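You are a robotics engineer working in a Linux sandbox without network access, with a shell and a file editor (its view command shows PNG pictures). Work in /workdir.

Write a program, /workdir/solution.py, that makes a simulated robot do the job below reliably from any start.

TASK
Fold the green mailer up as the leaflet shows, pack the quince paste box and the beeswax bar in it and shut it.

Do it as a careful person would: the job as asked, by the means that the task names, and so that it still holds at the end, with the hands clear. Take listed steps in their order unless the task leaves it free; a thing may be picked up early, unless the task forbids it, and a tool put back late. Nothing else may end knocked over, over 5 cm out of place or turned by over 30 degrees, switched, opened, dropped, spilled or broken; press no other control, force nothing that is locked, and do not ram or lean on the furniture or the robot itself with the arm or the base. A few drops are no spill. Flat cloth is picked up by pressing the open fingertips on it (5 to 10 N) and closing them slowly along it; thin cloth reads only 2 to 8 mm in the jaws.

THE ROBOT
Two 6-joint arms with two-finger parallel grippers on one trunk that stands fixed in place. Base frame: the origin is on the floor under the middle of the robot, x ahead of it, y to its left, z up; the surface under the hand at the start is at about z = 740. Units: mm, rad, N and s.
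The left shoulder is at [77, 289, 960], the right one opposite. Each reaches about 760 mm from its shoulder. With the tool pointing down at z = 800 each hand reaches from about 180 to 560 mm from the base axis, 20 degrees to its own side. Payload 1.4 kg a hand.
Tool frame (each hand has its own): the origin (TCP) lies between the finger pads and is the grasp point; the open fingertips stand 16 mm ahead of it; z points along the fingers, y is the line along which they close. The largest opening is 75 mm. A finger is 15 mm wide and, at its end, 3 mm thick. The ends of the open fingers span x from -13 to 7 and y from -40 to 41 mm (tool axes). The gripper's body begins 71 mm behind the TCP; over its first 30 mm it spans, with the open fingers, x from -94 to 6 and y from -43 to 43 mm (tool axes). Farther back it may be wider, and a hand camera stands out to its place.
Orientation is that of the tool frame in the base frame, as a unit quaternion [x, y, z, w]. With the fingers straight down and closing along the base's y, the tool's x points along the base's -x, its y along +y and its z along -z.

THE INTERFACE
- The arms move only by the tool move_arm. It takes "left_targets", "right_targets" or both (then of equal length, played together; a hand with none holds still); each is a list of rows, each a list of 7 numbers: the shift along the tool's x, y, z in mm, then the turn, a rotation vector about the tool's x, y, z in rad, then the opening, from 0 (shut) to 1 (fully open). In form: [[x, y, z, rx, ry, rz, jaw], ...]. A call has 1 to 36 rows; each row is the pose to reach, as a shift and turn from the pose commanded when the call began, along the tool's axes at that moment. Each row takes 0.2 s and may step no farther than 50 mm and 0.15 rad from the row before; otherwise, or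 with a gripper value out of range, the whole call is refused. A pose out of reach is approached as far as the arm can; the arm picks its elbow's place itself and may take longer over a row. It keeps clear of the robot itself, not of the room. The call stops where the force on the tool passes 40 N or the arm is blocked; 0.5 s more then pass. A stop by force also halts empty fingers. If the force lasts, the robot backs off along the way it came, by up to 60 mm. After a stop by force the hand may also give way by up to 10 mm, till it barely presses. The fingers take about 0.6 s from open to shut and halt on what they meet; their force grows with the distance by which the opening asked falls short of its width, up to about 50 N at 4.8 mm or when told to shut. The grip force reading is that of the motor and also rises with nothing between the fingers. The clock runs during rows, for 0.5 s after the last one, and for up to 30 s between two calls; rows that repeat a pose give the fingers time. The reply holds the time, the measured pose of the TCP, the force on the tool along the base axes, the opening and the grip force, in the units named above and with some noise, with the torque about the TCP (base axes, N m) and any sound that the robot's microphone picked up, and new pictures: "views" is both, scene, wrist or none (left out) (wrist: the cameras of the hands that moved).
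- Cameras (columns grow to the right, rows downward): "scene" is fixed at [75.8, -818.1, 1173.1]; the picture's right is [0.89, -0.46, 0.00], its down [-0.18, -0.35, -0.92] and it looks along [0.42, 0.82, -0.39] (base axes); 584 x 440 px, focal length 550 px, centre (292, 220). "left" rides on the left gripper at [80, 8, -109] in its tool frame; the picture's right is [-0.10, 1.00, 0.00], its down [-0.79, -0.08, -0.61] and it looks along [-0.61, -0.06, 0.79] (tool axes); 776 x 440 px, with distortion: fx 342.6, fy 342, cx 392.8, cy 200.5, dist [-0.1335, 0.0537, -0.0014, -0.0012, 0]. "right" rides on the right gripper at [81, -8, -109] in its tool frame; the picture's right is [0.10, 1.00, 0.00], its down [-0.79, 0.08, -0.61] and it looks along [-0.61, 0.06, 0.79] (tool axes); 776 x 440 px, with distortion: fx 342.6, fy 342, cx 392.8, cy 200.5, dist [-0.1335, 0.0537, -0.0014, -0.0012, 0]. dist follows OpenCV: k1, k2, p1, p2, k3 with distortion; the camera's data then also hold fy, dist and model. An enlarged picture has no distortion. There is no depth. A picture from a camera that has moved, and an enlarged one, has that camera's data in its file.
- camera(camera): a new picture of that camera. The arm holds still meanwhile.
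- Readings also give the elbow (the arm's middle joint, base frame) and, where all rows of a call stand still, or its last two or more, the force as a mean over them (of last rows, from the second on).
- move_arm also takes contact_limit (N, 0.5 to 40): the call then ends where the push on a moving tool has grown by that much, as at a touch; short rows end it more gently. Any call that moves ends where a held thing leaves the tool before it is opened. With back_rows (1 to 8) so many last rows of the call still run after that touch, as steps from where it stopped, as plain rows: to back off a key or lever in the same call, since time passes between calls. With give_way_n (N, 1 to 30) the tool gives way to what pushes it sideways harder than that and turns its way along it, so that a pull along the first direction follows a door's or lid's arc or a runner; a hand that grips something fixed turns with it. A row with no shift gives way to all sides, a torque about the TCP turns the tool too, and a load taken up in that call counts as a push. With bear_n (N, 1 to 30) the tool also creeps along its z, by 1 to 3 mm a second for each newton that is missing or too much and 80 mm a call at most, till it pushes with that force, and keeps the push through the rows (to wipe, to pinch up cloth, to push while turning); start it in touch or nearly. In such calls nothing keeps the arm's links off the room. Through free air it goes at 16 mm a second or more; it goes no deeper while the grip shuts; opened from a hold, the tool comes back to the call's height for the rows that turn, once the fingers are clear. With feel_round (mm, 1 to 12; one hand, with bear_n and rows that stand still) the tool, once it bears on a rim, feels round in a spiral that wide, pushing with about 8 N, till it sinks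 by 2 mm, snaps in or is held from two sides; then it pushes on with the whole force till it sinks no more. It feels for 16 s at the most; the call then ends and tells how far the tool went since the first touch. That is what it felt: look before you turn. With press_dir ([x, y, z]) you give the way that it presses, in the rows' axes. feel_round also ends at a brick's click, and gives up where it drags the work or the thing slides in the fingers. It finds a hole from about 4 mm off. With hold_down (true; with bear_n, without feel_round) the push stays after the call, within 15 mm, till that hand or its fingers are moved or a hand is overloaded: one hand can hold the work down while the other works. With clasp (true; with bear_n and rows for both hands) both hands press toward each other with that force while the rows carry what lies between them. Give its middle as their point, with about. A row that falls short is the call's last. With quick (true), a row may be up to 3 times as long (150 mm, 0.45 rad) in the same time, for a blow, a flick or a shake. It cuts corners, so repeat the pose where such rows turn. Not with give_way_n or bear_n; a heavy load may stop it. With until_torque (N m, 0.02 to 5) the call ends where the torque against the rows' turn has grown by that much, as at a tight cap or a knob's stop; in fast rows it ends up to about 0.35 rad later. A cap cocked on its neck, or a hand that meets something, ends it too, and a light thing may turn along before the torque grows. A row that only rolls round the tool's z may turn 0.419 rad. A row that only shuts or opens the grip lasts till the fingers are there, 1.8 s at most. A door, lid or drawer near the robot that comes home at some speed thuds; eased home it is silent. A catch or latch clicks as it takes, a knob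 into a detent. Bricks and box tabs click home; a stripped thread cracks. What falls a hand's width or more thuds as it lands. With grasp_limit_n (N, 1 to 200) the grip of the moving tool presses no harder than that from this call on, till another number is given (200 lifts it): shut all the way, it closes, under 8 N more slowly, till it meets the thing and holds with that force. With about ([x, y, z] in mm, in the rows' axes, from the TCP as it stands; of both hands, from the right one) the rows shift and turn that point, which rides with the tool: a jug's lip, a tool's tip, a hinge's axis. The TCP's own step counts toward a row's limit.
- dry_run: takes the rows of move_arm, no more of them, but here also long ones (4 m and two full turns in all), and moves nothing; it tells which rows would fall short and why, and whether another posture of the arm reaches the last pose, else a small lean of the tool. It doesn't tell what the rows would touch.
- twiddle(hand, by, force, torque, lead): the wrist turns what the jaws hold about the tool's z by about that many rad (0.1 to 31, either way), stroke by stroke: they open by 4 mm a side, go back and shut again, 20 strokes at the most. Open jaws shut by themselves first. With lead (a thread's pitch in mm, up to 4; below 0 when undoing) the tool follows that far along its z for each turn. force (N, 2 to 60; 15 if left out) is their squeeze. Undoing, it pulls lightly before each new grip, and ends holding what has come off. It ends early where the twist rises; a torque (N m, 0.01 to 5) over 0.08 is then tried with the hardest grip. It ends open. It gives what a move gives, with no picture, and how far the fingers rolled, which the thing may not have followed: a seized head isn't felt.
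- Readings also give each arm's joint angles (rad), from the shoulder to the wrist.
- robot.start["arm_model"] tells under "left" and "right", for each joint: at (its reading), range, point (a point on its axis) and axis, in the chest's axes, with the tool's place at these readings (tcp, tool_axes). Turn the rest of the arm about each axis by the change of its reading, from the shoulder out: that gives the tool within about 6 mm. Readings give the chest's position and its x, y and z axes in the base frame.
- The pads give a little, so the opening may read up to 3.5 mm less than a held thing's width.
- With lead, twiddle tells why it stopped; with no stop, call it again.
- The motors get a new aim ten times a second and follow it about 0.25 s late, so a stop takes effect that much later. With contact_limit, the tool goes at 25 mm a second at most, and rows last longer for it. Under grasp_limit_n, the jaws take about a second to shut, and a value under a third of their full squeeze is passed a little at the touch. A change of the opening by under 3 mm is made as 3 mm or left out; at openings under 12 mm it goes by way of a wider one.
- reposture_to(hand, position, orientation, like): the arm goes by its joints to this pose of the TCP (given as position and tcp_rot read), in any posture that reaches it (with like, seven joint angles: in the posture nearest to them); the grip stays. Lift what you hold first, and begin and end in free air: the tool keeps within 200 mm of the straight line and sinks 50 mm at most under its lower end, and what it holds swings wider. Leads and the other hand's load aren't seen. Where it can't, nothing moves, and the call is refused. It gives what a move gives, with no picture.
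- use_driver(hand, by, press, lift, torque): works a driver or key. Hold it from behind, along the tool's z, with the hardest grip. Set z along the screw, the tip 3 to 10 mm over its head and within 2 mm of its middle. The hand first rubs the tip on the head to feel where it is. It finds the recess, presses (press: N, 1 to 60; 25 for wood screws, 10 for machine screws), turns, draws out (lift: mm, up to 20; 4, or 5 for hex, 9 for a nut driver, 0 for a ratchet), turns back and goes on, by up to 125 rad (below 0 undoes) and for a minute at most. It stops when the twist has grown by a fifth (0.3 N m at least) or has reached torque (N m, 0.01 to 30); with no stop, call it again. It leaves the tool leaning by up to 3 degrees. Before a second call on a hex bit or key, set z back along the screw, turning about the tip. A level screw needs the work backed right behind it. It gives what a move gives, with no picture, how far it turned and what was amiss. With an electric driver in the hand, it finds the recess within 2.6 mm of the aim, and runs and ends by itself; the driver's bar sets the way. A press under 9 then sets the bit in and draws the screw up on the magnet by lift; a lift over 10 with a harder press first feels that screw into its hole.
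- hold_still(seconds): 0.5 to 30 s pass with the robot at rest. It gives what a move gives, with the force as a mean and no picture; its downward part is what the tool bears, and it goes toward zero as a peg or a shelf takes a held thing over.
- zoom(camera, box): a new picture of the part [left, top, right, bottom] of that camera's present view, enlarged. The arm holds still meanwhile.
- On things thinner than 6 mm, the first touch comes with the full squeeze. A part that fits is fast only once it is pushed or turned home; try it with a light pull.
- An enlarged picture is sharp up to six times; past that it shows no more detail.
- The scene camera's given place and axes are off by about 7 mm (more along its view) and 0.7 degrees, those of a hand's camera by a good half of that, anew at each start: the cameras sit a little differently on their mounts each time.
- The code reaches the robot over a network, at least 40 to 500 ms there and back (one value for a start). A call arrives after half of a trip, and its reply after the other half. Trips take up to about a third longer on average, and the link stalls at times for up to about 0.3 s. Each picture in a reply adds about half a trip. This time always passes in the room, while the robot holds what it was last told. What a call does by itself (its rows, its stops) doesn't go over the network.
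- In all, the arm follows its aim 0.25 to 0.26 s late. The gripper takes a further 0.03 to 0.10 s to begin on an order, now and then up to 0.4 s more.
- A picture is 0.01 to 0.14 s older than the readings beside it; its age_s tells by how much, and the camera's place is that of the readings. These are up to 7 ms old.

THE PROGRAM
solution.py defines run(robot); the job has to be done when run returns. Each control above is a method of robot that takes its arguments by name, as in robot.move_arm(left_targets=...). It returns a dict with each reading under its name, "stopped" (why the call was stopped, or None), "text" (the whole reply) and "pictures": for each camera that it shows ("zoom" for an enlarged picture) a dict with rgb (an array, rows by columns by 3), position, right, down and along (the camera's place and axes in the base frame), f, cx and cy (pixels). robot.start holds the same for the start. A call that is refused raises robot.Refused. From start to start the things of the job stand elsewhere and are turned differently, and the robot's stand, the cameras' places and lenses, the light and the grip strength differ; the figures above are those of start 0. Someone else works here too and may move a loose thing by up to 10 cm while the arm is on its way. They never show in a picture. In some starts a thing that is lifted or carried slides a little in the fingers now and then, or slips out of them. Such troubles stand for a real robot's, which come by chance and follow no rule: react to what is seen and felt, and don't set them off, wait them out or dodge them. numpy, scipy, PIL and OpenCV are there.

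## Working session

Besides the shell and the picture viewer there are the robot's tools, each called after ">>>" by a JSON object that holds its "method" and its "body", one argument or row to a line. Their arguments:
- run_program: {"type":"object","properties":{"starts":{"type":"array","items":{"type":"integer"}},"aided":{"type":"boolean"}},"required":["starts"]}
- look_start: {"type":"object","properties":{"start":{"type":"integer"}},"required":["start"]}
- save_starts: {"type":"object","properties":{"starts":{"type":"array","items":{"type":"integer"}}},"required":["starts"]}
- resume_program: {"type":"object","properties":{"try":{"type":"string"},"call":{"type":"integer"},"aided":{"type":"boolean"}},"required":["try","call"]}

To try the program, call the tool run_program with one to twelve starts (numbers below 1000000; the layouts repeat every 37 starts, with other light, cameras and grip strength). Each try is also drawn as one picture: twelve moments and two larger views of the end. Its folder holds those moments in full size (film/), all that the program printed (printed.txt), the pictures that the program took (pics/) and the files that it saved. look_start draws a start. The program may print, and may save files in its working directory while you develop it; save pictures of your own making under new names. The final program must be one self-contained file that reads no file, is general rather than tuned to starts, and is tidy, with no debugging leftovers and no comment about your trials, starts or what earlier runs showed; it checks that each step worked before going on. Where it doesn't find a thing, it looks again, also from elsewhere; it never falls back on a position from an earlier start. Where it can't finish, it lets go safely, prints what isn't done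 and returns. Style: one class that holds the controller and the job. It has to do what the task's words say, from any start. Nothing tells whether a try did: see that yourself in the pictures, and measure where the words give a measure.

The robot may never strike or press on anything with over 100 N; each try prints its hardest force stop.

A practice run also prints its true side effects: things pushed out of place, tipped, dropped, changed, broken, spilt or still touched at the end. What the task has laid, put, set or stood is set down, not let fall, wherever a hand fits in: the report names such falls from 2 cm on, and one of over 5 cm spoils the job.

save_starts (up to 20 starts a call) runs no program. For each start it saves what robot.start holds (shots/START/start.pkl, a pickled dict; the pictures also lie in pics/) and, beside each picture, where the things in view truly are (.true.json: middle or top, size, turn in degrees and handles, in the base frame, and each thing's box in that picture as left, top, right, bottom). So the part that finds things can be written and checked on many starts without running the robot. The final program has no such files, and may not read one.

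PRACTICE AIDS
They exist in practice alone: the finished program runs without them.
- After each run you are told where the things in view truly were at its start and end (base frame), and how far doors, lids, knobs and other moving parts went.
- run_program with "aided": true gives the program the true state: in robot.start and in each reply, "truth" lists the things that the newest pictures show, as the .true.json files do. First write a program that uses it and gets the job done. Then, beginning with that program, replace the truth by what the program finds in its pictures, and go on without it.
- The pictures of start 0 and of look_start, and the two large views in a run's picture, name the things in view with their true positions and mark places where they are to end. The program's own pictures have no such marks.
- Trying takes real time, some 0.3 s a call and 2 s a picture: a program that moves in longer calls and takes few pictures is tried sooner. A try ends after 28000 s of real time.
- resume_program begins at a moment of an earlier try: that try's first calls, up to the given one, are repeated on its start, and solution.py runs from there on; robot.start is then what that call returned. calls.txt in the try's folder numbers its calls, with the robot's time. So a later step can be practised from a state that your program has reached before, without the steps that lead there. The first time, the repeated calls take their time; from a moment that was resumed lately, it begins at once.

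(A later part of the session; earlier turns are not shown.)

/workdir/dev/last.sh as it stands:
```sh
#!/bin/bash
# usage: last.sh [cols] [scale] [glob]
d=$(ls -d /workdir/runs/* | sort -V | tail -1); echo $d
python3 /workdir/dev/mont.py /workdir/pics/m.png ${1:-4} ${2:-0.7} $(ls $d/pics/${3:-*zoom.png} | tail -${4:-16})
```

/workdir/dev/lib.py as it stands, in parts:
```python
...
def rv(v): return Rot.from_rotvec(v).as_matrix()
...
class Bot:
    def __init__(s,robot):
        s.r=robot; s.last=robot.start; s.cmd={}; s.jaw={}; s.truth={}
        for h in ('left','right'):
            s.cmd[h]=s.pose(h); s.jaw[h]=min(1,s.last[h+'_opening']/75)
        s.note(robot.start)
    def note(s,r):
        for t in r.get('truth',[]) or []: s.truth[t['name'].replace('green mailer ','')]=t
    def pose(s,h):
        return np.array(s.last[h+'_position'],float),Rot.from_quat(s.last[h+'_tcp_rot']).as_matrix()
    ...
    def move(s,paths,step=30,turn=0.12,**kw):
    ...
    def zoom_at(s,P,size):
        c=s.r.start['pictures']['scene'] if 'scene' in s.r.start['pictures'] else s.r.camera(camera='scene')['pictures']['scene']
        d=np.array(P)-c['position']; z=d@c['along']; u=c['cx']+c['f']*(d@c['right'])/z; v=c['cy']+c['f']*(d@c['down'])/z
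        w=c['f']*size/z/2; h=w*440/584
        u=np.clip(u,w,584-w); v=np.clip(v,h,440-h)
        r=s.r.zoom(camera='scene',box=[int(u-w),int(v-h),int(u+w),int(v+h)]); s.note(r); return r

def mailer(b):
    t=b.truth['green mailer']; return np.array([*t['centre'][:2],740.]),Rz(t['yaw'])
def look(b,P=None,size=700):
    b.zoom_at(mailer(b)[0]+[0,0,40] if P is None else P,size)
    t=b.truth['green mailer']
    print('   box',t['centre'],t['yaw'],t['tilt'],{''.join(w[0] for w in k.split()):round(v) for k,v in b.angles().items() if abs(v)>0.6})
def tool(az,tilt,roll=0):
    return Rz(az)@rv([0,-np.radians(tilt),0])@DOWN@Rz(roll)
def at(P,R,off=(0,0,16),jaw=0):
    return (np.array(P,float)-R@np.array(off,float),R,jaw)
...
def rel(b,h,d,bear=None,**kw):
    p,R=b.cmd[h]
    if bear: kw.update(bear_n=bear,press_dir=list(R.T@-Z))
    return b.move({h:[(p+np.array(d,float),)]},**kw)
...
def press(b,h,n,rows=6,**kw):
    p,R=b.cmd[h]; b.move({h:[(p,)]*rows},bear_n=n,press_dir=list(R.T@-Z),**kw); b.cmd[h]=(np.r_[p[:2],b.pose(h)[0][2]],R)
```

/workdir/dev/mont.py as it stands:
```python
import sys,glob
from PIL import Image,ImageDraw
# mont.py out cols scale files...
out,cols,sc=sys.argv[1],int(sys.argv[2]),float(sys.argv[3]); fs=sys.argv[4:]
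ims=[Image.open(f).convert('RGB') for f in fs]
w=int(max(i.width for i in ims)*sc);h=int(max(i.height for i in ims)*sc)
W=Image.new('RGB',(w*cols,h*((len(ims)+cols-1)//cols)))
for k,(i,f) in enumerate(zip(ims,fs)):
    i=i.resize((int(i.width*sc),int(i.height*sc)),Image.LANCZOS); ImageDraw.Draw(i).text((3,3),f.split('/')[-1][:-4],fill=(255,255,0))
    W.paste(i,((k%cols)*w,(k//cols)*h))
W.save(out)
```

>>> {"method": "run_program", "body": {
  "starts": [5],
  "aided": true
}}

```text
start 5: the program ran to its end; ended at 46 s after 28 calls; force stops 0; side effects: farm box is still touched; picture: runs/012_start5/film.png
truly, at the start (base frame, mm): green mailer middle [440.0, -136.0, 741.0], turned -93.0 degrees; quince paste box middle [580.0, 202.0, 749.0], turned -148.0 degrees; green mailer inside top [444.0, -136.0, 743.0], turned -93.0 degrees; beeswax bar middle [573.0, -419.0, 749.0], turned 103.0 degrees; green mailer right inner wall middle [429.0, -338.0, 741.0], turned to 0.0 degrees (shut 90.0, open 0.0); green mailer right wall top middle [431.0, -303.0, 741.0], turned to 0.0 degrees (shut 90.0, open 0.0); green mailer right front ear middle [343.0, -252.0, 741.0], turned to -0.0 degrees (shut 90.0, open 0.0); green mailer right outer wall middle [433.0, -267.0, 741.0], turned to -0.0 degrees (shut 90.0, open 0.0); green mailer left inner wall middle [451.0, 66.0, 741.0], turned to 0.0 degrees (shut 90.0, open 0.0)
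truly, at the end (base frame, mm): green mailer middle [441.0, -136.0, 741.0], turned -93.0 degrees; quince paste box middle [580.0, 202.0, 749.0], turned -148.0 degrees; green mailer inside top [445.0, -137.0, 743.0], turned -93.0 degrees; beeswax bar middle [573.0, -419.0, 749.0], turned 103.0 degrees; green mailer left outer wall middle [448.0, -6.0, 741.0], turned to 0.0 degrees (shut 90.0, open 0.0); green mailer back wall middle [532.0, -142.0, 741.0], turned to 0.0 degrees (shut 90.0, open 0.0); green mailer front wall middle [350.0, -131.0, 742.0], turned to 0.0 degrees (shut 90.0, open 0.0); green mailer left back ear middle [538.0, -21.0, 742.0], turned to 0.0 degrees (shut 90.0, open 0.0); green mailer left front ear middle [358.0, -10.0, 742.0], turned to 0.0 degrees (shut 90.0, open 0.0); green mailer left wall top middle [450.0, 30.0, 742.0], turned to -0.0 degrees (shut 90.0, open 0.0); green mailer right front ear middle [344.0, -252.0, 742.0], turned to -0.0 degrees (shut 90.0, open 0.0); green mailer left inner wall middle [452.0, 65.0, 742.0], turned to -0.0 degrees (shut 90.0, open 0.0); green mailer right outer wall middle [433.0, -267.0, 742.0], turned to 0.1 degrees (shut 90.0, open 0.0); green mailer right wall top middle [431.0, -303.0, 742.0], turned to 1.1 degrees (shut 90.0, open 0.0); green mailer right inner wall middle [429.0, -338.0, 743.0], turned to 1.1 degrees (shut 90.0, open 0.0); green mailer lid middle [622.0, -147.0, 742.0], turned to -0.0 degrees (shut 90.0, open 0.0)
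truly, parts that move: green mailer right inner wall turns from 90 (shut) to 0 (open) degrees: 0 at the start, 0 to 1.2 on the way, 1.1 at the end; green mailer right wall top turns from 90 (shut) to 0 (open) degrees: 0 at the start, 0 to 1.2 on the way, 1.1 at the end; green mailer right front ear turns from 90 (shut) to 0 (open) degrees: -0 at the start, -0 to 8.6 on the way, -0 at the end; green mailer right outer wall turns from 90 (shut) to 0 (open) degrees: -0 at the start, -0 to 2.2 on the way, 0.1 at the end; green mailer left inner wall turns from 90 (shut) to 0 (open) degrees: 0 at the start, 0 to 0 on the way, -0 at the end; green mailer left outer wall turns from 90 (shut) to 0 (open) degrees: -0 at the start, -0 to -0 on the way, 0 at the end; green mailer back wall turns from 90 (shut) to 0 (open) degrees: -0 at the start, -0 to -0 on the way, 0 at the end; green mailer front wall turns from 90 (shut) to 0 (open) degrees: 0 at the start, 0 to 0 on the way, 0 at the end
hold left p [440.8 -95.4 762.7] cmd-p [ 1.  -0.3  0. ] rot err [ 0.1 -0.1 -0.3] F [-2.2, 1.2, 21.5] open 0.0 
-- 20 1
land right p [ 430.1 -353.   768.8] cmd-p [-1.4  0.9  0. ] rot err [ 0.3 -0.1 -0.3] F [-0.6, -0.5, 6.5] open 74.9 
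   box [440.0, -136.0, 741.0] -93.0 0 {}
in right p [ 429.9 -342.2  766.6] cmd-p [ 0.1 16.   2.2] rot err [ 4.2 -0.3 -1.2] F [3.3, -6.9, 3.8] open 74.9 
   box [440.0, -136.0, 741.0] -93.0 0 {}
up right p [ 430.8 -336.7  768.5] cmd-p [-0.7 11.5  4.3] rot err [ 3.  -0.3 -0.7] F [-0.2, -3.8, -0.9] open 74.9 
   box [440.0, -136.0, 741.0] -93.0 0 {}
up right p [ 431.1 -336.2  770.6] cmd-p [-1.  12.   6.2] rot err [ 3.  -0.1 -0.8] F [-0.8, -4.6, -3.2] open 74.9 
   box [440.0, -136.0, 741.0] -93.0 0 {'row': 1}
up right p [ 430.8 -336.   775.8] cmd-p [-0.6 12.8  5. ] rot err [ 3.2 -0.1 -0.8] F [2.8, -4.7, -1.0] open 74.9 
   box [440.0, -136.0, 741.0] -93.0 0 {'riw': 1, 'rwt': 1, 'row': 2}
-- 20 1
land right p [ 343.1 -259.8  769.9] cmd-p [ 0.3 -0.7  0. ] rot err [-0.3  0.2 -0.1] F [-0.1, -0.4, 5.5] open 74.9 
   box [440.0, -136.0, 741.0] -93.0 0 {'riw': 1, 'rwt': 1}
in right p [ 342.2 -245.6  767.5] cmd-p [ 2.5 11.   2.4] rot err [ 3.4 -0.1 -0.7] F [0.4, -6.9, 3.9] open 74.9 
   box [441.0, -136.0, 741.0] -93.0 0 {'riw': 1, 'rwt': 1}
up right p [ 342.2 -245.4  768.9] cmd-p [ 2.6 11.8  5. ] rot err [ 3.5  0.1 -0.6] F [1.9, -5.9, -1.2] open 74.9 
   box [441.0, -136.0, 741.0] -93.0 0 {'riw': 1, 'rwt': 1, 'rfe': 1}
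up right p [ 342.1 -244.8  772.6] cmd-p [ 2.7 12.2  5.3] rot err [ 3.8  0.1 -0.8] F [0.4, -7.5, -1.9] open 74.9 
   box [441.0, -136.0, 741.0] -93.0 0 {'riw': 1, 'rwt': 1, 'rfe': 5}
up right p [ 342.6 -244.2  775.8] cmd-p [ 2.3 12.6  6.1] rot err [ 4.  -0.2 -0.7] F [0.2, -7.1, -0.5] open 74.9 
   box [441.0, -136.0, 741.0] -93.0 0 {'riw': 1, 'rwt': 1, 'rfe': 9}
```

```bash
cd /workdir; dev/last.sh 5 0.55 '*zoom.png' 15
```

```text
/workdir/runs/012_start5
```

View /workdir/pics/m.png

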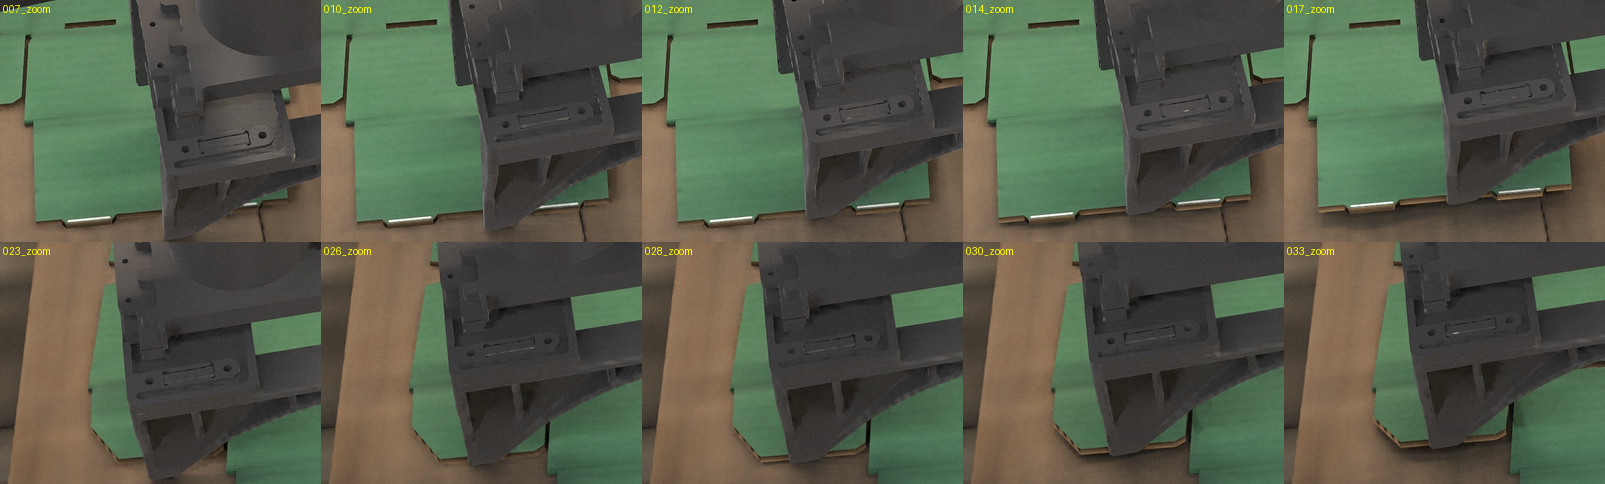

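```bash
cd /workdir; cat >> dev/lib.py <<'E'
def short(b,h,tag):
    print(tag,'tip',b.pose(h)[0],'lag',b.cmd[h][0]-b.pose(h)[0],'F',b.last[h+'_contact_force'],end='')
E
cat > solution.py <<'E'
import sys,os
sys.path.insert(0,'/workdir/dev')
from lib import *
def run(robot):
    b=Bot(robot)
    c,M=mailer(b); W=lambda *p:c+M@np.array(p,float)
    RL=tool(-50,25)
    b.move({'left':[at(W(-70,20,150),RL),at(W(-70,20,12),RL,(7,0,16))]})
    press(b,'left',20,rows=10,hold_down=True)
    for tilt,jaw,x,y,pts in ((20,1,148,-90,[(138,15),(128,25),(112,28),(140,28),(104,28),(140,28),(95,28),(140,28),(85,28),(140,28),(75,28),(140,28)]),
                             (20,1,235,0,[(224,20),(218,40),(195,45),(170,45),(200,45),(140,45),(200,45),(120,45),(200,45),(100,45),(200,45),(85,45),(200,45)])):
        c,M=mailer(b);U=-M[:,0]
        RR=M@rv([0,np.radians(tilt),0])@tool(90,0)
        sg=-np.sign(RR[:,1]@U); off=(0,sg*(37.5*jaw+3),16)
        print('--',tilt,jaw)
        b.move({'right':[at(W(x+14,y,120),RR,off,jaw),at(W(x+14,y,4),RR,off,jaw)]})
        press(b,'right',4,rows=10)
        rel(b,'right',U*26,bear=2,step=1.5)
        for u,z in pts:
            b.move({'right':[at(W(u,y,z),RR,off,jaw)]},step=4); short(b,'right',(u,z)); look(b,W(110,y,50),330)
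        rel(b,'right',-U*25+Z*120)
E
```

```text
(no output)
```

>>> {"method": "run_program", "body": {
  "starts": [5],
  "aided": true
}}

```text
start 5: the program ran to its end; ended at 126 s after 60 calls; force stops 0; side effects: farm box is still touched; picture: runs/013_start5/film.png
truly, at the start (base frame, mm): green mailer middle [440.0, -136.0, 741.0], turned -93.0 degrees; quince paste box middle [580.0, 202.0, 749.0], turned -148.0 degrees; green mailer inside top [444.0, -136.0, 743.0], turned -93.0 degrees; beeswax bar middle [573.0, -419.0, 749.0], turned 103.0 degrees; green mailer right inner wall middle [429.0, -338.0, 741.0], turned to 0.0 degrees (shut 90.0, open 0.0); green mailer right wall top middle [431.0, -303.0, 741.0], turned to 0.0 degrees (shut 90.0, open 0.0); green mailer right front ear middle [343.0, -252.0, 741.0], turned to -0.0 degrees (shut 90.0, open 0.0); green mailer right outer wall middle [433.0, -267.0, 741.0], turned to -0.0 degrees (shut 90.0, open 0.0); green mailer left inner wall middle [451.0, 66.0, 741.0], turned to 0.0 degrees (shut 90.0, open 0.0)
truly, at the end (base frame, mm): green mailer middle [441.0, -136.0, 741.0], turned -95.0 degrees; green mailer inside top [445.0, -136.0, 743.0], turned -95.0 degrees; beeswax bar middle [573.0, -419.0, 749.0], turned 103.0 degrees; green mailer left outer wall middle [453.0, -5.0, 742.0], turned to 0.0 degrees (shut 90.0, open 0.0); green mailer left back ear middle [542.0, -23.0, 742.0], turned to 0.0 degrees (shut 90.0, open 0.0); green mailer left wall top middle [456.0, 31.0, 742.0], turned to -0.0 degrees (shut 90.0, open 0.0); green mailer back wall middle [532.0, -144.0, 741.0], turned to 0.0 degrees (shut 90.0, open 0.0); green mailer left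 front ear middle [362.0, -6.0, 742.0], turned to 0.0 degrees (shut 90.0, open 0.0); green mailer left inner wall middle [460.0, 66.0, 742.0], turned to -0.0 degrees (shut 90.0, open 0.0); green mailer front wall middle [350.0, -127.0, 742.0], turned to 0.0 degrees (shut 90.0, open 0.0); green mailer right inner wall middle [424.0, -322.0, 769.0], turned to 53.1 degrees (shut 90.0, open 0.0); green mailer left lid wing middle [632.0, -42.0, 741.0], turned to 0.0 degrees (shut 90.0, open 0.0); green mailer lid middle [622.0, -152.0, 742.0], turned to -0.0 degrees (shut 90.0, open 0.0); green mailer right wall top middle [425.0, -302.0, 742.0], turned to 3.6 degrees (shut 90.0, open 0.0); green mailer right outer wall middle [429.0, -266.0, 742.0], turned to -0.0 degrees (shut 90.0, open 0.0); green mailer right back ear middle [519.0, -265.0, 742.0], turned to -0.0 degrees (shut 90.0, open 0.0)
truly, parts that move: green mailer right inner wall turns from 90 (shut) to 0 (open) degrees: 0 at the start, 0 to 125 on the way, 53.1 at the end; green mailer right wall top turns from 90 (shut) to 0 (open) degrees: 0 at the start, 0 to 18.7 on the way, 3.6 at the end; green mailer right front ear turns from 90 (shut) to 0 (open) degrees: -0 at the start, -0 to 28 on the way, 9 at the end; green mailer right outer wall turns from 90 (shut) to 0 (open) degrees: -0 at the start, -0.1 to 7.8 on the way, -0 at the end; green mailer left inner wall turns from 90 (shut) to 0 (open) degrees: 0 at the start, 0 to 0 on the way, -0 at the end; green mailer left outer wall turns from 90 (shut) to 0 (open) degrees: -0 at the start, -0 to -0 on the way, 0 at the end; green mailer left back ear turns from 90 (shut) to 0 (open) degrees: 0 at the start, 0 to 0 on the way, 0 at the end; green mailer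 left wall top turns from 90 (shut) to 0 (open) degrees: 0 at the start, 0 to 0 on the way, -0 at the end
  box [440.0, -135.0, 741.0] -95.0 0 {'rfe': 9}
(85, 28) tip [ 348.4 -184.1  797.9] lag [-1.   0.5 -1. ] F [-1.6, -0.8, 1.4]   box [440.0, -135.0, 741.0] -95.0 0 {'rfe': 9}
(140, 28) tip [ 346.1 -239.   796.2] lag [-1.6  0.4  0.7] F [-0.2, 0.2, -1.5]   box [440.0, -135.0, 741.0] -95.0 0 {'rfe': 9}
(75, 28) tip [ 348.4 -174.2  798.3] lag [-0.5  0.6 -1.4] F [-2.9, -0.6, 0.4]   box [440.0, -135.0, 741.0] -95.0 0 {'rfe': 9}
(140, 28) tip [ 347.8 -238.7  795.7] lag [-3.3  0.1  1.2] F [-1.1, 0.4, 0.7]   box [440.0, -135.0, 741.0] -95.0 0 {'rfe': 9}
-- 20 1
(224, 20) tip [ 425.  -334.8  784.4] lag [-1.7  9.1  4.5] F [0.2, -0.8, -2.5]   box [440.0, -135.0, 741.0] -95.0 0 {'riw': 2, 'rwt': 3, 'rfe': 9, 'row': 4}
(218, 40) tip [ 425.8 -329.3  804.2] lag [-2.   9.6  4.7] F [-1.0, -3.7, -1.0]   box [440.0, -135.0, 741.0] -95.0 0 {'riw': 8, 'rwt': 8, 'rfe': 9, 'row': 8}
(195, 45) tip [ 426.7 -316.   809.9] lag [-0.9 19.2  4. ] F [-0.6, -8.4, 3.5]   box [440.0, -135.0, 741.0] -95.0 0 {'riw': 23, 'rwt': 19, 'rfe': 9}
(170, 45) tip [ 426.8 -307.5  809.2] lag [ 1.2 35.6  4.7] F [2.1, -12.7, 10.2]   box [440.0, -135.0, 741.0] -95.0 0 {'riw': 32, 'rwt': 15, 'rfe': 9}
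(200, 45) tip [ 426.9 -316.8  810.6] lag [-1.5 15.   3.3] F [-0.5, -3.4, 2.9]   box [440.0, -135.0, 741.0] -95.0 0 {'riw': 29, 'rwt': 14, 'rfe': 9}
(140, 45) tip [ 427.4 -282.4  817.1] lag [ 3.2 40.4 -3.2] F [0.3, -10.9, 27.3]   box [440.0, -135.0, 741.0] -95.0 0 {'riw': 72, 'rfe': 9}
(200, 45) tip [ 427.1 -314.8  811.9] lag [-1.7 13.   2. ] F [-3.4, -2.3, 3.9]   box [440.0, -135.0, 741.0] -95.0 0 {'riw': 43, 'rwt': 3, 'rfe': 9}
(120, 45) tip [ 434.4 -225.2  813. ] lag [-2.   3.1  0.9] F [-0.8, -1.6, 2.3]   box [440.0, -135.0, 741.0] -95.0 0 {'riw': 125, 'rwt': 14, 'rfe': 9, 'row': 3}
(200, 45) tip [ 429.3 -301.3  813.9] lag [-3.9 -0.5 -0. ] F [-2.7, 0.1, -0.4]   box [440.0, -135.0, 741.0] -95.0 0 {'riw': 66, 'rwt': 7, 'rfe': 9, 'row': 1}
(100, 45) tip [ 435.6 -204.5  814.2] lag [-1.5  2.3 -0.3] F [-2.7, 0.1, 0.6]   box [441.0, -135.0, 741.0] -95.0 0 {'riw': 68, 'rwt': 5, 'rfe': 9}
(200, 45) tip [ 428.9 -301.1  813.5] lag [-3.5 -0.7  0.4] F [-3.9, 1.1, 0.8]   box [441.0, -135.0, 741.0] -95.0 0 {'riw': 50, 'rwt': 4, 'rfe': 9}
(85, 45) tip [ 437.4 -186.5  813.1] lag [-2.  -0.7  0.8] F [-3.4, -0.3, 0.4]   box [441.0, -135.0, 741.0] -95.0 0 {'riw': 53, 'rwt': 4, 'rfe': 9}
(200, 45) tip [ 428.3 -302.5  813.7] lag [-2.9  0.7  0.2] F [-2.7, 1.8, 0.1]   box [441.0, -136.0, 741.0] -95.0 0 {'riw': 50, 'rwt': 4, 'rfe': 9}
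```

```bash
cd /workdir; dev/last.sh 7 0.42 '*zoom.png' 28; head -8 runs/013*/printed.txt
```

```text
/workdir/runs/013_start5
-- 20 1
(138, 15) tip [ 344.4 -245.6  779.2] lag [0.2 9.  4.7] F [0.5, -2.8, -1.7]   box [440.0, -136.0, 741.0] -93.0 0 {'rfe': 12}
(128, 25) tip [ 344.2 -241.1  787.8] lag [ 0.9 14.5  6.1] F [-0.8, -5.9, -2.3]   box [440.0, -136.0, 741.0] -93.0 0 {'rfe': 22}
(112, 28) tip [ 339.8 -231.8  791.8] lag [ 6.2 21.2  5.1] F [0.0, -7.7, 2.6]   box [439.0, -135.0, 741.0] -95.0 0 {'rfe': 28}
(140, 28) tip [ 345.2 -239.3  795.7] lag [-0.7  0.7  1.2] F [2.3, 0.2, -0.5]   box [439.0, -135.0, 741.0] -95.0 0 {'rfe': 9}
(104, 28) tip [ 347.4 -201.5  798. ] lag [-1.  -1.1 -1.1] F [-2.6, -0.6, 0.7]   box [439.0, -135.0, 741.0] -95.0 0 {'rfe': 9}
(140, 28) tip [ 346.1 -238.   797.7] lag [-1.6 -0.6 -0.8] F [-0.2, 0.8, -1.2]   box [439.0, -135.0, 741.0] -95.0 0 {'rfe': 9}
(95, 28) tip [ 346.9 -193.2  797.7] lag [-0.  -0.4 -0.8] F [-1.8, -1.6, 2.0]   box [440.0, -135.0, 741.0] -95.0 0 {'rfe': 9}
```

View /workdir/pics/m.png

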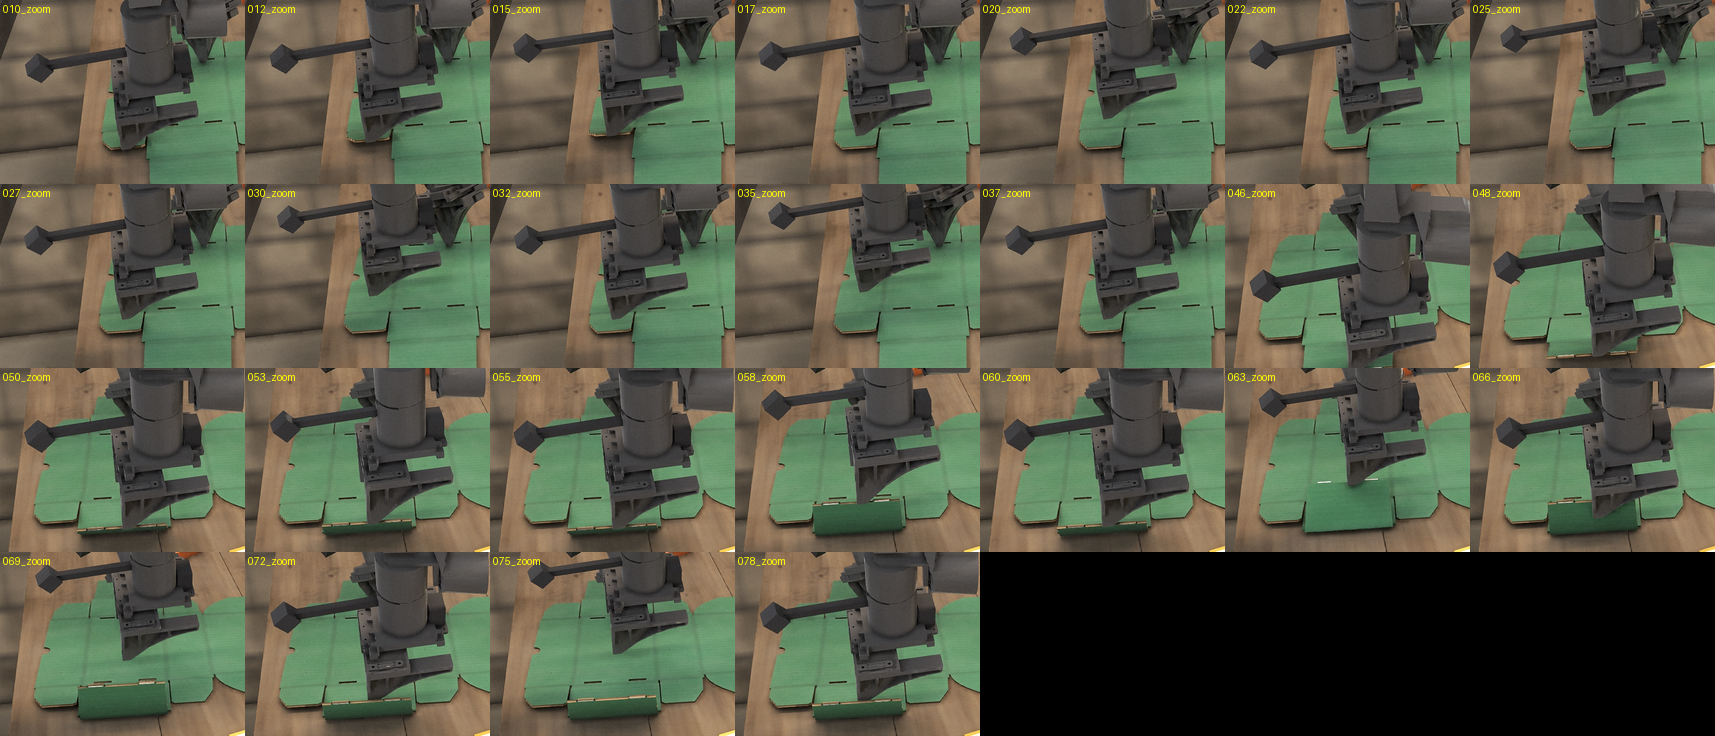

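```bash
cd /workdir; cat > solution.py <<'E'
import sys,os
sys.path.insert(0,'/workdir/dev')
from lib import *
def run(robot):
    b=Bot(robot)
    c,M=mailer(b); W=lambda *p:c+M@np.array(p,float)
    RL=tool(-50,25)
    b.move({'left':[at(W(-85,30,150),RL),at(W(-85,30,12),RL,(7,0,16))]})
    press(b,'left',20,rows=10,hold_down=True)
    x,y,jaw=148,-90,1
    U=-M[:,0]
    RR=M@rv([0,np.radians(20),0])@tool(90,0)
    sg=-np.sign(RR[:,1]@U); off=(0,sg*(37.5*jaw+3),16)
    b.move({'right':[at(W(x+14,y,120),RR,off,jaw),at(W(x+14,y,4),RR,off,jaw)]})
    press(b,'right',4,rows=10)
    rel(b,'right',U*26,bear=2,step=1.5)
    arc=lambda a,r,du=0,dz=0:W(95+r*np.cos(np.radians(a))+du,y,2+r*np.sin(np.radians(a))+dz)
    b.move({'right':[at(arc(a,53,-9,3),RR,off,1) for a in (10,20,30,40,50)]},step=4); short(b,'right','50'); look(b,W(110,y,30),250)
    b.move({'right':[at(W(165,y,45),RR,off,1)]}); short(b,'right','rel'); look(b,W(110,y,30),250)
    RR=M@rv([0,np.radians(20),0])@tool(90,0); off=(0,0,16)
    b.move({'right':[at(W(165,y,65),RR,off,0),at(W(165,y,4),RR,off,0)]})
    b.move({'right':[at(W(140,y,4),RR,off,0),at(W(128,y,16),RR,off,0),at(W(115,y,26),RR,off,0)]},step=4); short(b,'right','re'); look(b,W(110,y,30),250)
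    for top in (90,120,150,170):
        way=[at(arc(a-9,38),RR,off,0) for a in range(70,top+1,10)]
        b.move({'right':way},step=6); short(b,'right',top); look(b,W(110,y,30),250)
        b.move({'right':way[::-1]+[at(W(140,y,20),RR,off,0)]},step=10); short(b,'right','rel'); look(b,W(110,y,30),250)
    robot.hold_still(seconds=20); look(b,W(110,y,30),250)
    way=[at(arc(a-9,38),RR,off,0) for a in range(70,171,10)]
    b.move({'right':way},step=6); robot.hold_still(seconds=20);short(b,'right','held'); look(b,W(110,y,30),250)
    b.move({'right':way[::-1]+[at(W(140,y,20),RR,off,0)]},step=10); short(b,'right','rel'); look(b,W(110,y,30),250)
E
```

```text
(no output)
```

>>> {"method": "run_program", "body": {
  "starts": [5],
  "aided": true
}}

```text
start 5: the program ran to its end; ended at 114 s after 35 calls; force stops 0; side effects: farm box is still touched; picture: runs/014_start5/film.png
truly, at the start (base frame, mm): green mailer middle [440.0, -136.0, 741.0], turned -93.0 degrees; quince paste box middle [580.0, 202.0, 749.0], turned -148.0 degrees; green mailer inside top [444.0, -136.0, 743.0], turned -93.0 degrees; beeswax bar middle [573.0, -419.0, 749.0], turned 103.0 degrees; green mailer right inner wall middle [429.0, -338.0, 741.0], turned to 0.0 degrees (shut 90.0, open 0.0); green mailer right wall top middle [431.0, -303.0, 741.0], turned to 0.0 degrees (shut 90.0, open 0.0); green mailer right front ear middle [343.0, -252.0, 741.0], turned to -0.0 degrees (shut 90.0, open 0.0); green mailer right outer wall middle [433.0, -267.0, 741.0], turned to -0.0 degrees (shut 90.0, open 0.0); green mailer left inner wall middle [451.0, 66.0, 741.0], turned to 0.0 degrees (shut 90.0, open 0.0)
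truly, at the end (base frame, mm): green mailer middle [439.0, -136.0, 741.0], turned -96.0 degrees; quince paste box middle [580.0, 202.0, 749.0], turned -148.0 degrees; green mailer inside top [443.0, -137.0, 743.0], turned -96.0 degrees; beeswax bar middle [573.0, -419.0, 749.0], turned 103.0 degrees; green mailer right front ear middle [337.0, -247.0, 742.0], turned to 2.0 degrees (shut 90.0, open 0.0); green mailer left outer wall middle [453.0, -6.0, 742.0], turned to 0.5 degrees (shut 90.0, open 0.0); green mailer left back ear middle [542.0, -25.0, 742.0], turned to 0.5 degrees (shut 90.0, open 0.0); green mailer left wall top middle [457.0, 30.0, 742.0], turned to -0.0 degrees (shut 90.0, open 0.0); green mailer right wall top middle [421.0, -302.0, 742.0], turned to -0.0 degrees (shut 90.0, open 0.0); green mailer right outer wall middle [425.0, -267.0, 742.0], turned to -0.0 degrees (shut 90.0, open 0.0); green mailer right inner wall middle [418.0, -337.0, 742.0], turned to 0.0 degrees (shut 90.0, open 0.0); green mailer left inner wall middle [461.0, 65.0, 742.0], turned to -0.0 degrees (shut 90.0, open 0.0); green mailer back wall middle [530.0, -146.0, 741.0], turned to 0.0 degrees (shut 90.0, open 0.0); green mailer left front ear middle [363.0, -6.0, 742.0], turned to 0.4 degrees (shut 90.0, open 0.0); green mailer front wall middle [349.0, -127.0, 742.0], turned to -0.0 degrees (shut 90.0, open 0.0); green mailer left lid wing middle [632.0, -45.0, 742.0], turned to 0.3 degrees (shut 90.0, open 0.0)
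truly, parts that move: green mailer right inner wall turns from 90 (shut) to 0 (open) degrees: 0 at the start, 0 to 0 on the way, 0 at the end; green mailer right wall top turns from 90 (shut) to 0 (open) degrees: 0 at the start, 0 to 0 on the way, -0 at the end; green mailer right front ear turns from 90 (shut) to 0 (open) degrees: -0 at the start, -0 to 2.1 on the way, 2 at the end; green mailer right outer wall turns from 90 (shut) to 0 (open) degrees: -0 at the start, -0 to -0 on the way, -0 at the end; green mailer left inner wall turns from 90 (shut) to 0 (open) degrees: 0 at the start, 0 to 0 on the way, -0 at the end; green mailer left outer wall turns from 90 (shut) to 0 (open) degrees: -0 at the start, -0 to 0.6 on the way, 0.5 at the end; green mailer left back ear turns from 90 (shut) to 0 (open) degrees: 0 at the start, 0 to 0.5 on the way, 0.5 at the end; green mailer left wall top turns from 90 (shut) to 0 (open) degrees: 0 at the start, 0 to 0 on the way, -0 at the end
50 tip [ 346.  -220.8  812.2] lag [-0.5  2.1  2.3] F [0.3, -1.1, -1.5]   box [440.0, -136.0, 741.0] -94.0 0 {}
rel tip [ 345.2 -263.9  812.2] lag [-2.   0.4  1.7] F [-2.7, 0.6, 0.4]   box [440.0, -136.0, 741.0] -94.0 0 {}
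re tip [ 345.3 -253.   778.9] lag [-1.5  1.4  2.1] F [0.5, 0.0, -1.2]   box [438.0, -135.0, 741.0] -96.0 0 {'rfe': 2}
90 tip [ 346.2 -238.2  794.2] lag [-1.6  0.6  0.4] F [0.0, -0.6, -1.6]   box [438.0, -135.0, 741.0] -96.0 0 {'rfe': 2}
rel tip [ 344.1 -277.4  776.8] lag [-1.6  0.8 -1.8] F [-0.6, 0.4, 1.1]   box [438.0, -135.0, 741.0] -96.0 0 {'rfe': 2}
120 tip [ 347.1 -218.5  794. ] lag [-1.5  0.5 -1.5] F [-1.8, -0.4, 0.6]   box [438.0, -135.0, 741.0] -96.0 0 {'rfe': 2}
rel tip [ 343.5 -276.7  776.9] lag [-1.   0.1 -1.9] F [-0.4, 1.5, 2.2]   box [438.0, -135.0, 741.0] -96.0 0 {'rfe': 2}
150 tip [ 348.5 -201.5  782.5] lag [-2.1 -0.6 -1.6] F [0.6, -1.4, 1.6]   box [438.0, -135.0, 741.0] -96.0 0 {'rfe': 2}
rel tip [ 342.9 -278.3  775.2] lag [-0.4  1.7 -0.2] F [-1.7, 0.4, 1.7]   box [438.0, -135.0, 741.0] -96.0 0 {'rfe': 2}
170 tip [ 347.9 -195.3  770.6] lag [-1.2 -0.4 -1.2] F [-0.4, -0.1, 2.4]   box [438.0, -135.0, 741.0] -96.0 0 {'rfe': 2}
rel tip [ 343.7 -277.3  775.5] lag [-1.2  0.7 -0.5] F [-1.3, 0.8, 1.7]   box [438.0, -135.0, 741.0] -96.0 0 {'rfe': 2}
   box [439.0, -136.0, 741.0] -96.0 0 {'rfe': 2}
held tip [ 348.6 -194.6  771. ] lag [-1.9 -1.1 -1.6] F [0.2, -0.2, 1.2]   box [439.0, -136.0, 741.0] -96.0 0 {'rfe': 2}
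rel tip [ 343.3 -276.8  774.5] lag [-0.8  0.2  0.5] F [-0.2, 0.9, 0.6]   box [439.0, -136.0, 741.0] -96.0 0 {'rfe': 2}
```

```bash
cd /workdir; python3 - <<'E'
s=open('dev/lib.py').read()
s=s.replace("s.r=robot; s.last=robot.start;","s.r=robot; s.last=robot.start if 'left_position' in robot.start else robot.hold_still(seconds=0.5); s.scene=None;")
s=s.replace("""        c=s.r.start['pictures']['scene'] if 'scene' in s.r.start['pictures'] else s.r.camera(camera='scene')['pictures']['scene']
""","""        if s.scene is None:
            r=s.r.start if 'scene' in s.r.start['pictures'] else s.r.camera(camera='scene'); s.note(r); s.scene=r['pictures']['scene']
        c=s.scene
""")
open('dev/lib.py','w').write(s)
E
tail -3 runs/013*/calls.txt
cat > solution.py <<'E'
import sys,os
sys.path.insert(0,'/workdir/dev')
from lib import *
def run(robot):
    b=Bot(robot); look(b,(440,-200,750))
    c,M=mailer(b); W=lambda *p:c+M@np.array(p,float)
    y=-97
    arc=lambda a,r,du=0,dz=0:W(95+r*np.cos(np.radians(a))+du,y,2+r*np.sin(np.radians(a))+dz)
    RR=M@rv([0,np.radians(20),0])@tool(90,0); off=(0,0,16)
    b.move({'right':[at(W(160,y,120),RR,off,0),at(W(160,y,4),RR,off,0)]})
    b.move({'right':[at(arc(a,53,-3,-6),RR,off,0) for a in (9,20,30,40,50,60)]},step=3); short(b,'right','re'); look(b,W(110,y,30),250)
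    b.move({'right':[at(W(150,y,15),RR,off,0)]},step=6); short(b,'right','rel'); look(b,W(110,y,30),250)
    for top in (90,120,150,170):
        way=[at(arc(a-9,38),RR,off,0) for a in range(40,top+1,10)]
        b.move({'right':way},step=6); short(b,'right',top); look(b,W(110,y,30),250)
        b.move({'right':way[::-1]+[at(W(140,y,15),RR,off,0)]},step=10); short(b,'right','rel'); look(b,W(110,y,30),250)
    robot.hold_still(seconds=20); look(b,W(110,y,30),250)
    b.move({'right':way},step=6); robot.hold_still(seconds=20);short(b,'right','held'); look(b,W(110,y,30),250)
    b.move({'right':way[::-1]+[at(W(140,y,20),RR,off,0)]},step=10); short(b,'right','rel'); look(b,W(110,y,30),250)
E
```

```text
58 123.5 s move_arm
59 123.7 s zoom
60 125.5 s move_arm
```

>>> {"method": "resume_program", "body": {
  "try": "runs/013_start5",
  "call": 60,
  "aided": true
}}

```text
start 5: the program ran to its end; ended at 225 s after 30 calls; force stops 0; side effects: farm box is still touched; picture: runs/015_start5/film.png
truly, at the start (base frame, mm): green mailer middle [440.0, -136.0, 741.0], turned -93.0 degrees; quince paste box middle [580.0, 202.0, 749.0], turned -148.0 degrees; green mailer inside top [444.0, -136.0, 743.0], turned -93.0 degrees; beeswax bar middle [573.0, -419.0, 749.0], turned 103.0 degrees; green mailer right inner wall middle [429.0, -338.0, 741.0], turned to 0.0 degrees (shut 90.0, open 0.0); green mailer right wall top middle [431.0, -303.0, 741.0], turned to 0.0 degrees (shut 90.0, open 0.0); green mailer right front ear middle [343.0, -252.0, 741.0], turned to -0.0 degrees (shut 90.0, open 0.0); green mailer right outer wall middle [433.0, -267.0, 741.0], turned to -0.0 degrees (shut 90.0, open 0.0); green mailer left inner wall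 middle [451.0, 66.0, 741.0], turned to 0.0 degrees (shut 90.0, open 0.0)
truly, at the end (base frame, mm): green mailer middle [441.0, -131.0, 741.0], turned -100.0 degrees; quince paste box middle [580.0, 202.0, 749.0], turned -148.0 degrees; green mailer inside top [445.0, -132.0, 743.0], turned -100.0 degrees; beeswax bar middle [573.0, -419.0, 749.0], turned 103.0 degrees; green mailer left outer wall middle [465.0, -3.0, 742.0], turned to 0.1 degrees (shut 90.0, open 0.0); green mailer right front ear middle [336.0, -207.0, 768.0], turned to 92.4 degrees (shut 90.0, open 0.0); green mailer left back ear middle [552.0, -28.0, 742.0], turned to 0.1 degrees (shut 90.0, open 0.0); green mailer right inner wall middle [408.0, -316.0, 769.0], turned to 53.7 degrees (shut 90.0, open 0.0); green mailer right wall top middle [411.0, -296.0, 742.0], turned to 3.9 degrees (shut 90.0, open 0.0); green mailer right outer wall middle [418.0, -260.0, 742.0], turned to -0.0 degrees (shut 90.0, open 0.0); green mailer left wall top middle [471.0, 33.0, 742.0], turned to -0.0 degrees (shut 90.0, open 0.0); green mailer back wall middle [531.0, -148.0, 741.0], turned to 0.0 degrees (shut 90.0, open 0.0); green mailer left front ear middle [374.0, 4.0, 742.0], turned to 0.0 degrees (shut 90.0, open 0.0); green mailer left inner wall middle [478.0, 67.0, 742.0], turned to -0.0 degrees (shut 90.0, open 0.0); green mailer front wall middle [351.0, -115.0, 742.0], turned to 0.0 degrees (shut 90.0, open 0.0); green mailer left lid wing middle [640.0, -55.0, 742.0], turned to 0.0 degrees (shut 90.0, open 0.0)
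truly, parts that move: green mailer right inner wall turns from 90 (shut) to 0 (open) degrees: 0 at the start, 0 to 125 on the way, 53.7 at the end; green mailer right wall top turns from 90 (shut) to 0 (open) degrees: 0 at the start, 0 to 18.7 on the way, 3.9 at the end; green mailer right front ear turns from 90 (shut) to 0 (open) degrees: -0 at the start, -0 to 154.3 on the way, 92.4 at the end; green mailer right outer wall turns from 90 (shut) to 0 (open) degrees: -0 at the start, -0.1 to 7.8 on the way, -0 at the end; green mailer left inner wall turns from 90 (shut) to 0 (open) degrees: 0 at the start, 0 to 0 on the way, -0 at the end; green mailer left outer wall turns from 90 (shut) to 0 (open) degrees: -0 at the start, -0 to 0.1 on the way, 0.1 at the end; green mailer left back ear turns from 90 (shut) to 0 (open) degrees: 0 at the start, 0 to 0.1 on the way, 0.1 at the end; green mailer left wall top turns from 90 (shut) to 0 (open) degrees: 0 at the start, 0 to 0 on the way, -0 at the end
   box [441.0, -136.0, 741.0] -95.0 0 {'riw': 53, 'rwt': 4}
re tip [ 333.1 -260.7  796.2] lag [0.5 9.7 0.7] F [0.4, -5.8, 2.3]   box [441.0, -136.0, 741.0] -95.0 0 {'riw': 53, 'rwt': 4, 'rfe': 49}
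rel tip [ 333.2 -280.6  773.2] lag [-2.4 -1.8 -3.2] F [0.2, 0.5, 1.4]   box [441.0, -136.0, 741.0] -95.0 0 {'riw': 53, 'rwt': 4, 'rfe': 23}
90 tip [ 328.6 -250.1  795.5] lag [ 6.5 16.5 -0.9] F [-3.2, -11.4, 9.9]   box [440.0, -133.0, 741.0] -98.0 0 {'riw': 54, 'rwt': 4, 'rfe': 52}
rel tip [ 331.9 -271.2  773.8] lag [-0.2 -1.3 -3.8] F [2.4, -0.3, -0.4]   box [440.0, -133.0, 741.0] -98.0 0 {'riw': 54, 'rwt': 4, 'rfe': 25}
120 tip [ 337.1 -215.   793.9] lag [-0.3  0.9 -1.4] F [-2.6, -1.3, 2.2]   box [440.0, -130.0, 741.0] -100.0 0 {'riw': 54, 'rwt': 4, 'rfe': 90}
rel tip [ 334.9 -268.8  773.7] lag [-3.2 -3.7 -3.7] F [-0.6, 0.9, 1.6]   box [440.0, -130.0, 741.0] -100.0 0 {'riw': 54, 'rwt': 4, 'rfe': 45}
150 tip [ 340.  -195.7  784.3] lag [-1.8 -2.5 -3.4] F [-0.6, -0.1, 2.5]   box [441.0, -131.0, 741.0] -100.0 0 {'riw': 54, 'rwt': 4, 'rfe': 126}
rel tip [ 332.9 -271.1  772.9] lag [-1.2 -1.4 -2.9] F [-0.7, 0.1, 1.9]   box [441.0, -131.0, 741.0] -100.0 0 {'riw': 54, 'rwt': 4, 'rfe': 66}
170 tip [ 340.9 -188.8  773.3] lag [-2.2 -3.  -3.9] F [-0.7, -1.3, 2.2]   box [441.0, -131.0, 741.0] -100.0 0 {'riw': 54, 'rwt': 4, 'rfe': 151}
rel tip [ 334.2 -272.1  773.4] lag [-2.5 -0.4 -3.4] F [-1.4, -0.8, 1.0]   box [441.0, -131.0, 741.0] -100.0 0 {'riw': 54, 'rwt': 4, 'rfe': 79}
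   box [441.0, -131.0, 741.0] -100.0 0 {'riw': 54, 'rwt': 4, 'rfe': 79}
held tip [ 340.9 -189.5  772.7] lag [-2.2 -2.3 -3.3] F [-0.2, 0.0, 2.6]   box [441.0, -131.0, 741.0] -100.0 0 {'riw': 54, 'rwt': 4, 'rfe': 154}
rel tip [ 334.8 -270.6  777.5] lag [-3.1 -1.9 -2.5] F [-1.7, 0.8, 1.2]   box [441.0, -131.0, 741.0] -100.0 0 {'riw': 54, 'rwt': 4, 'rfe': 92}
```

```bash
cd /workdir
tail -4 runs/015*/calls.txt
cat > solution.py <<'E'
import sys,os,time
sys.path.insert(0,'/workdir/dev')
from lib import *
def run(robot):
    b=Bot(robot); look(b,(440,-200,750))
    c,M=mailer(b); W=lambda *p:c+M@np.array(p,float)
    y=-97
    arc=lambda a,r,du=0,dz=0:W(95+r*np.cos(np.radians(a))+du,y,2+r*np.sin(np.radians(a))+dz)
    RR=M@rv([0,np.radians(20),0])@tool(90,0); off=(0,0,16)
    way=[at(arc(a-9,38),RR,off,0) for a in range(70,171,10)]
    for n in (1,2,4):
        b.move({'right':way},step=6)
        for k in range(n): robot.hold_still(seconds=30)
        short(b,'right','held'); look(b,W(110,y,30),250)
        b.move({'right':way[::-1]+[at(W(140,y,20),RR,off,0)]},step=10); short(b,'right','rel'); look(b,W(110,y,30),250)
    robot.hold_still(seconds=30); look(b,W(110,y,30),250)
E
```

```text
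87 220.7 s hold_still
88 220.9 s zoom
89 225.0 s move_arm
90 225.2 s zoom
```

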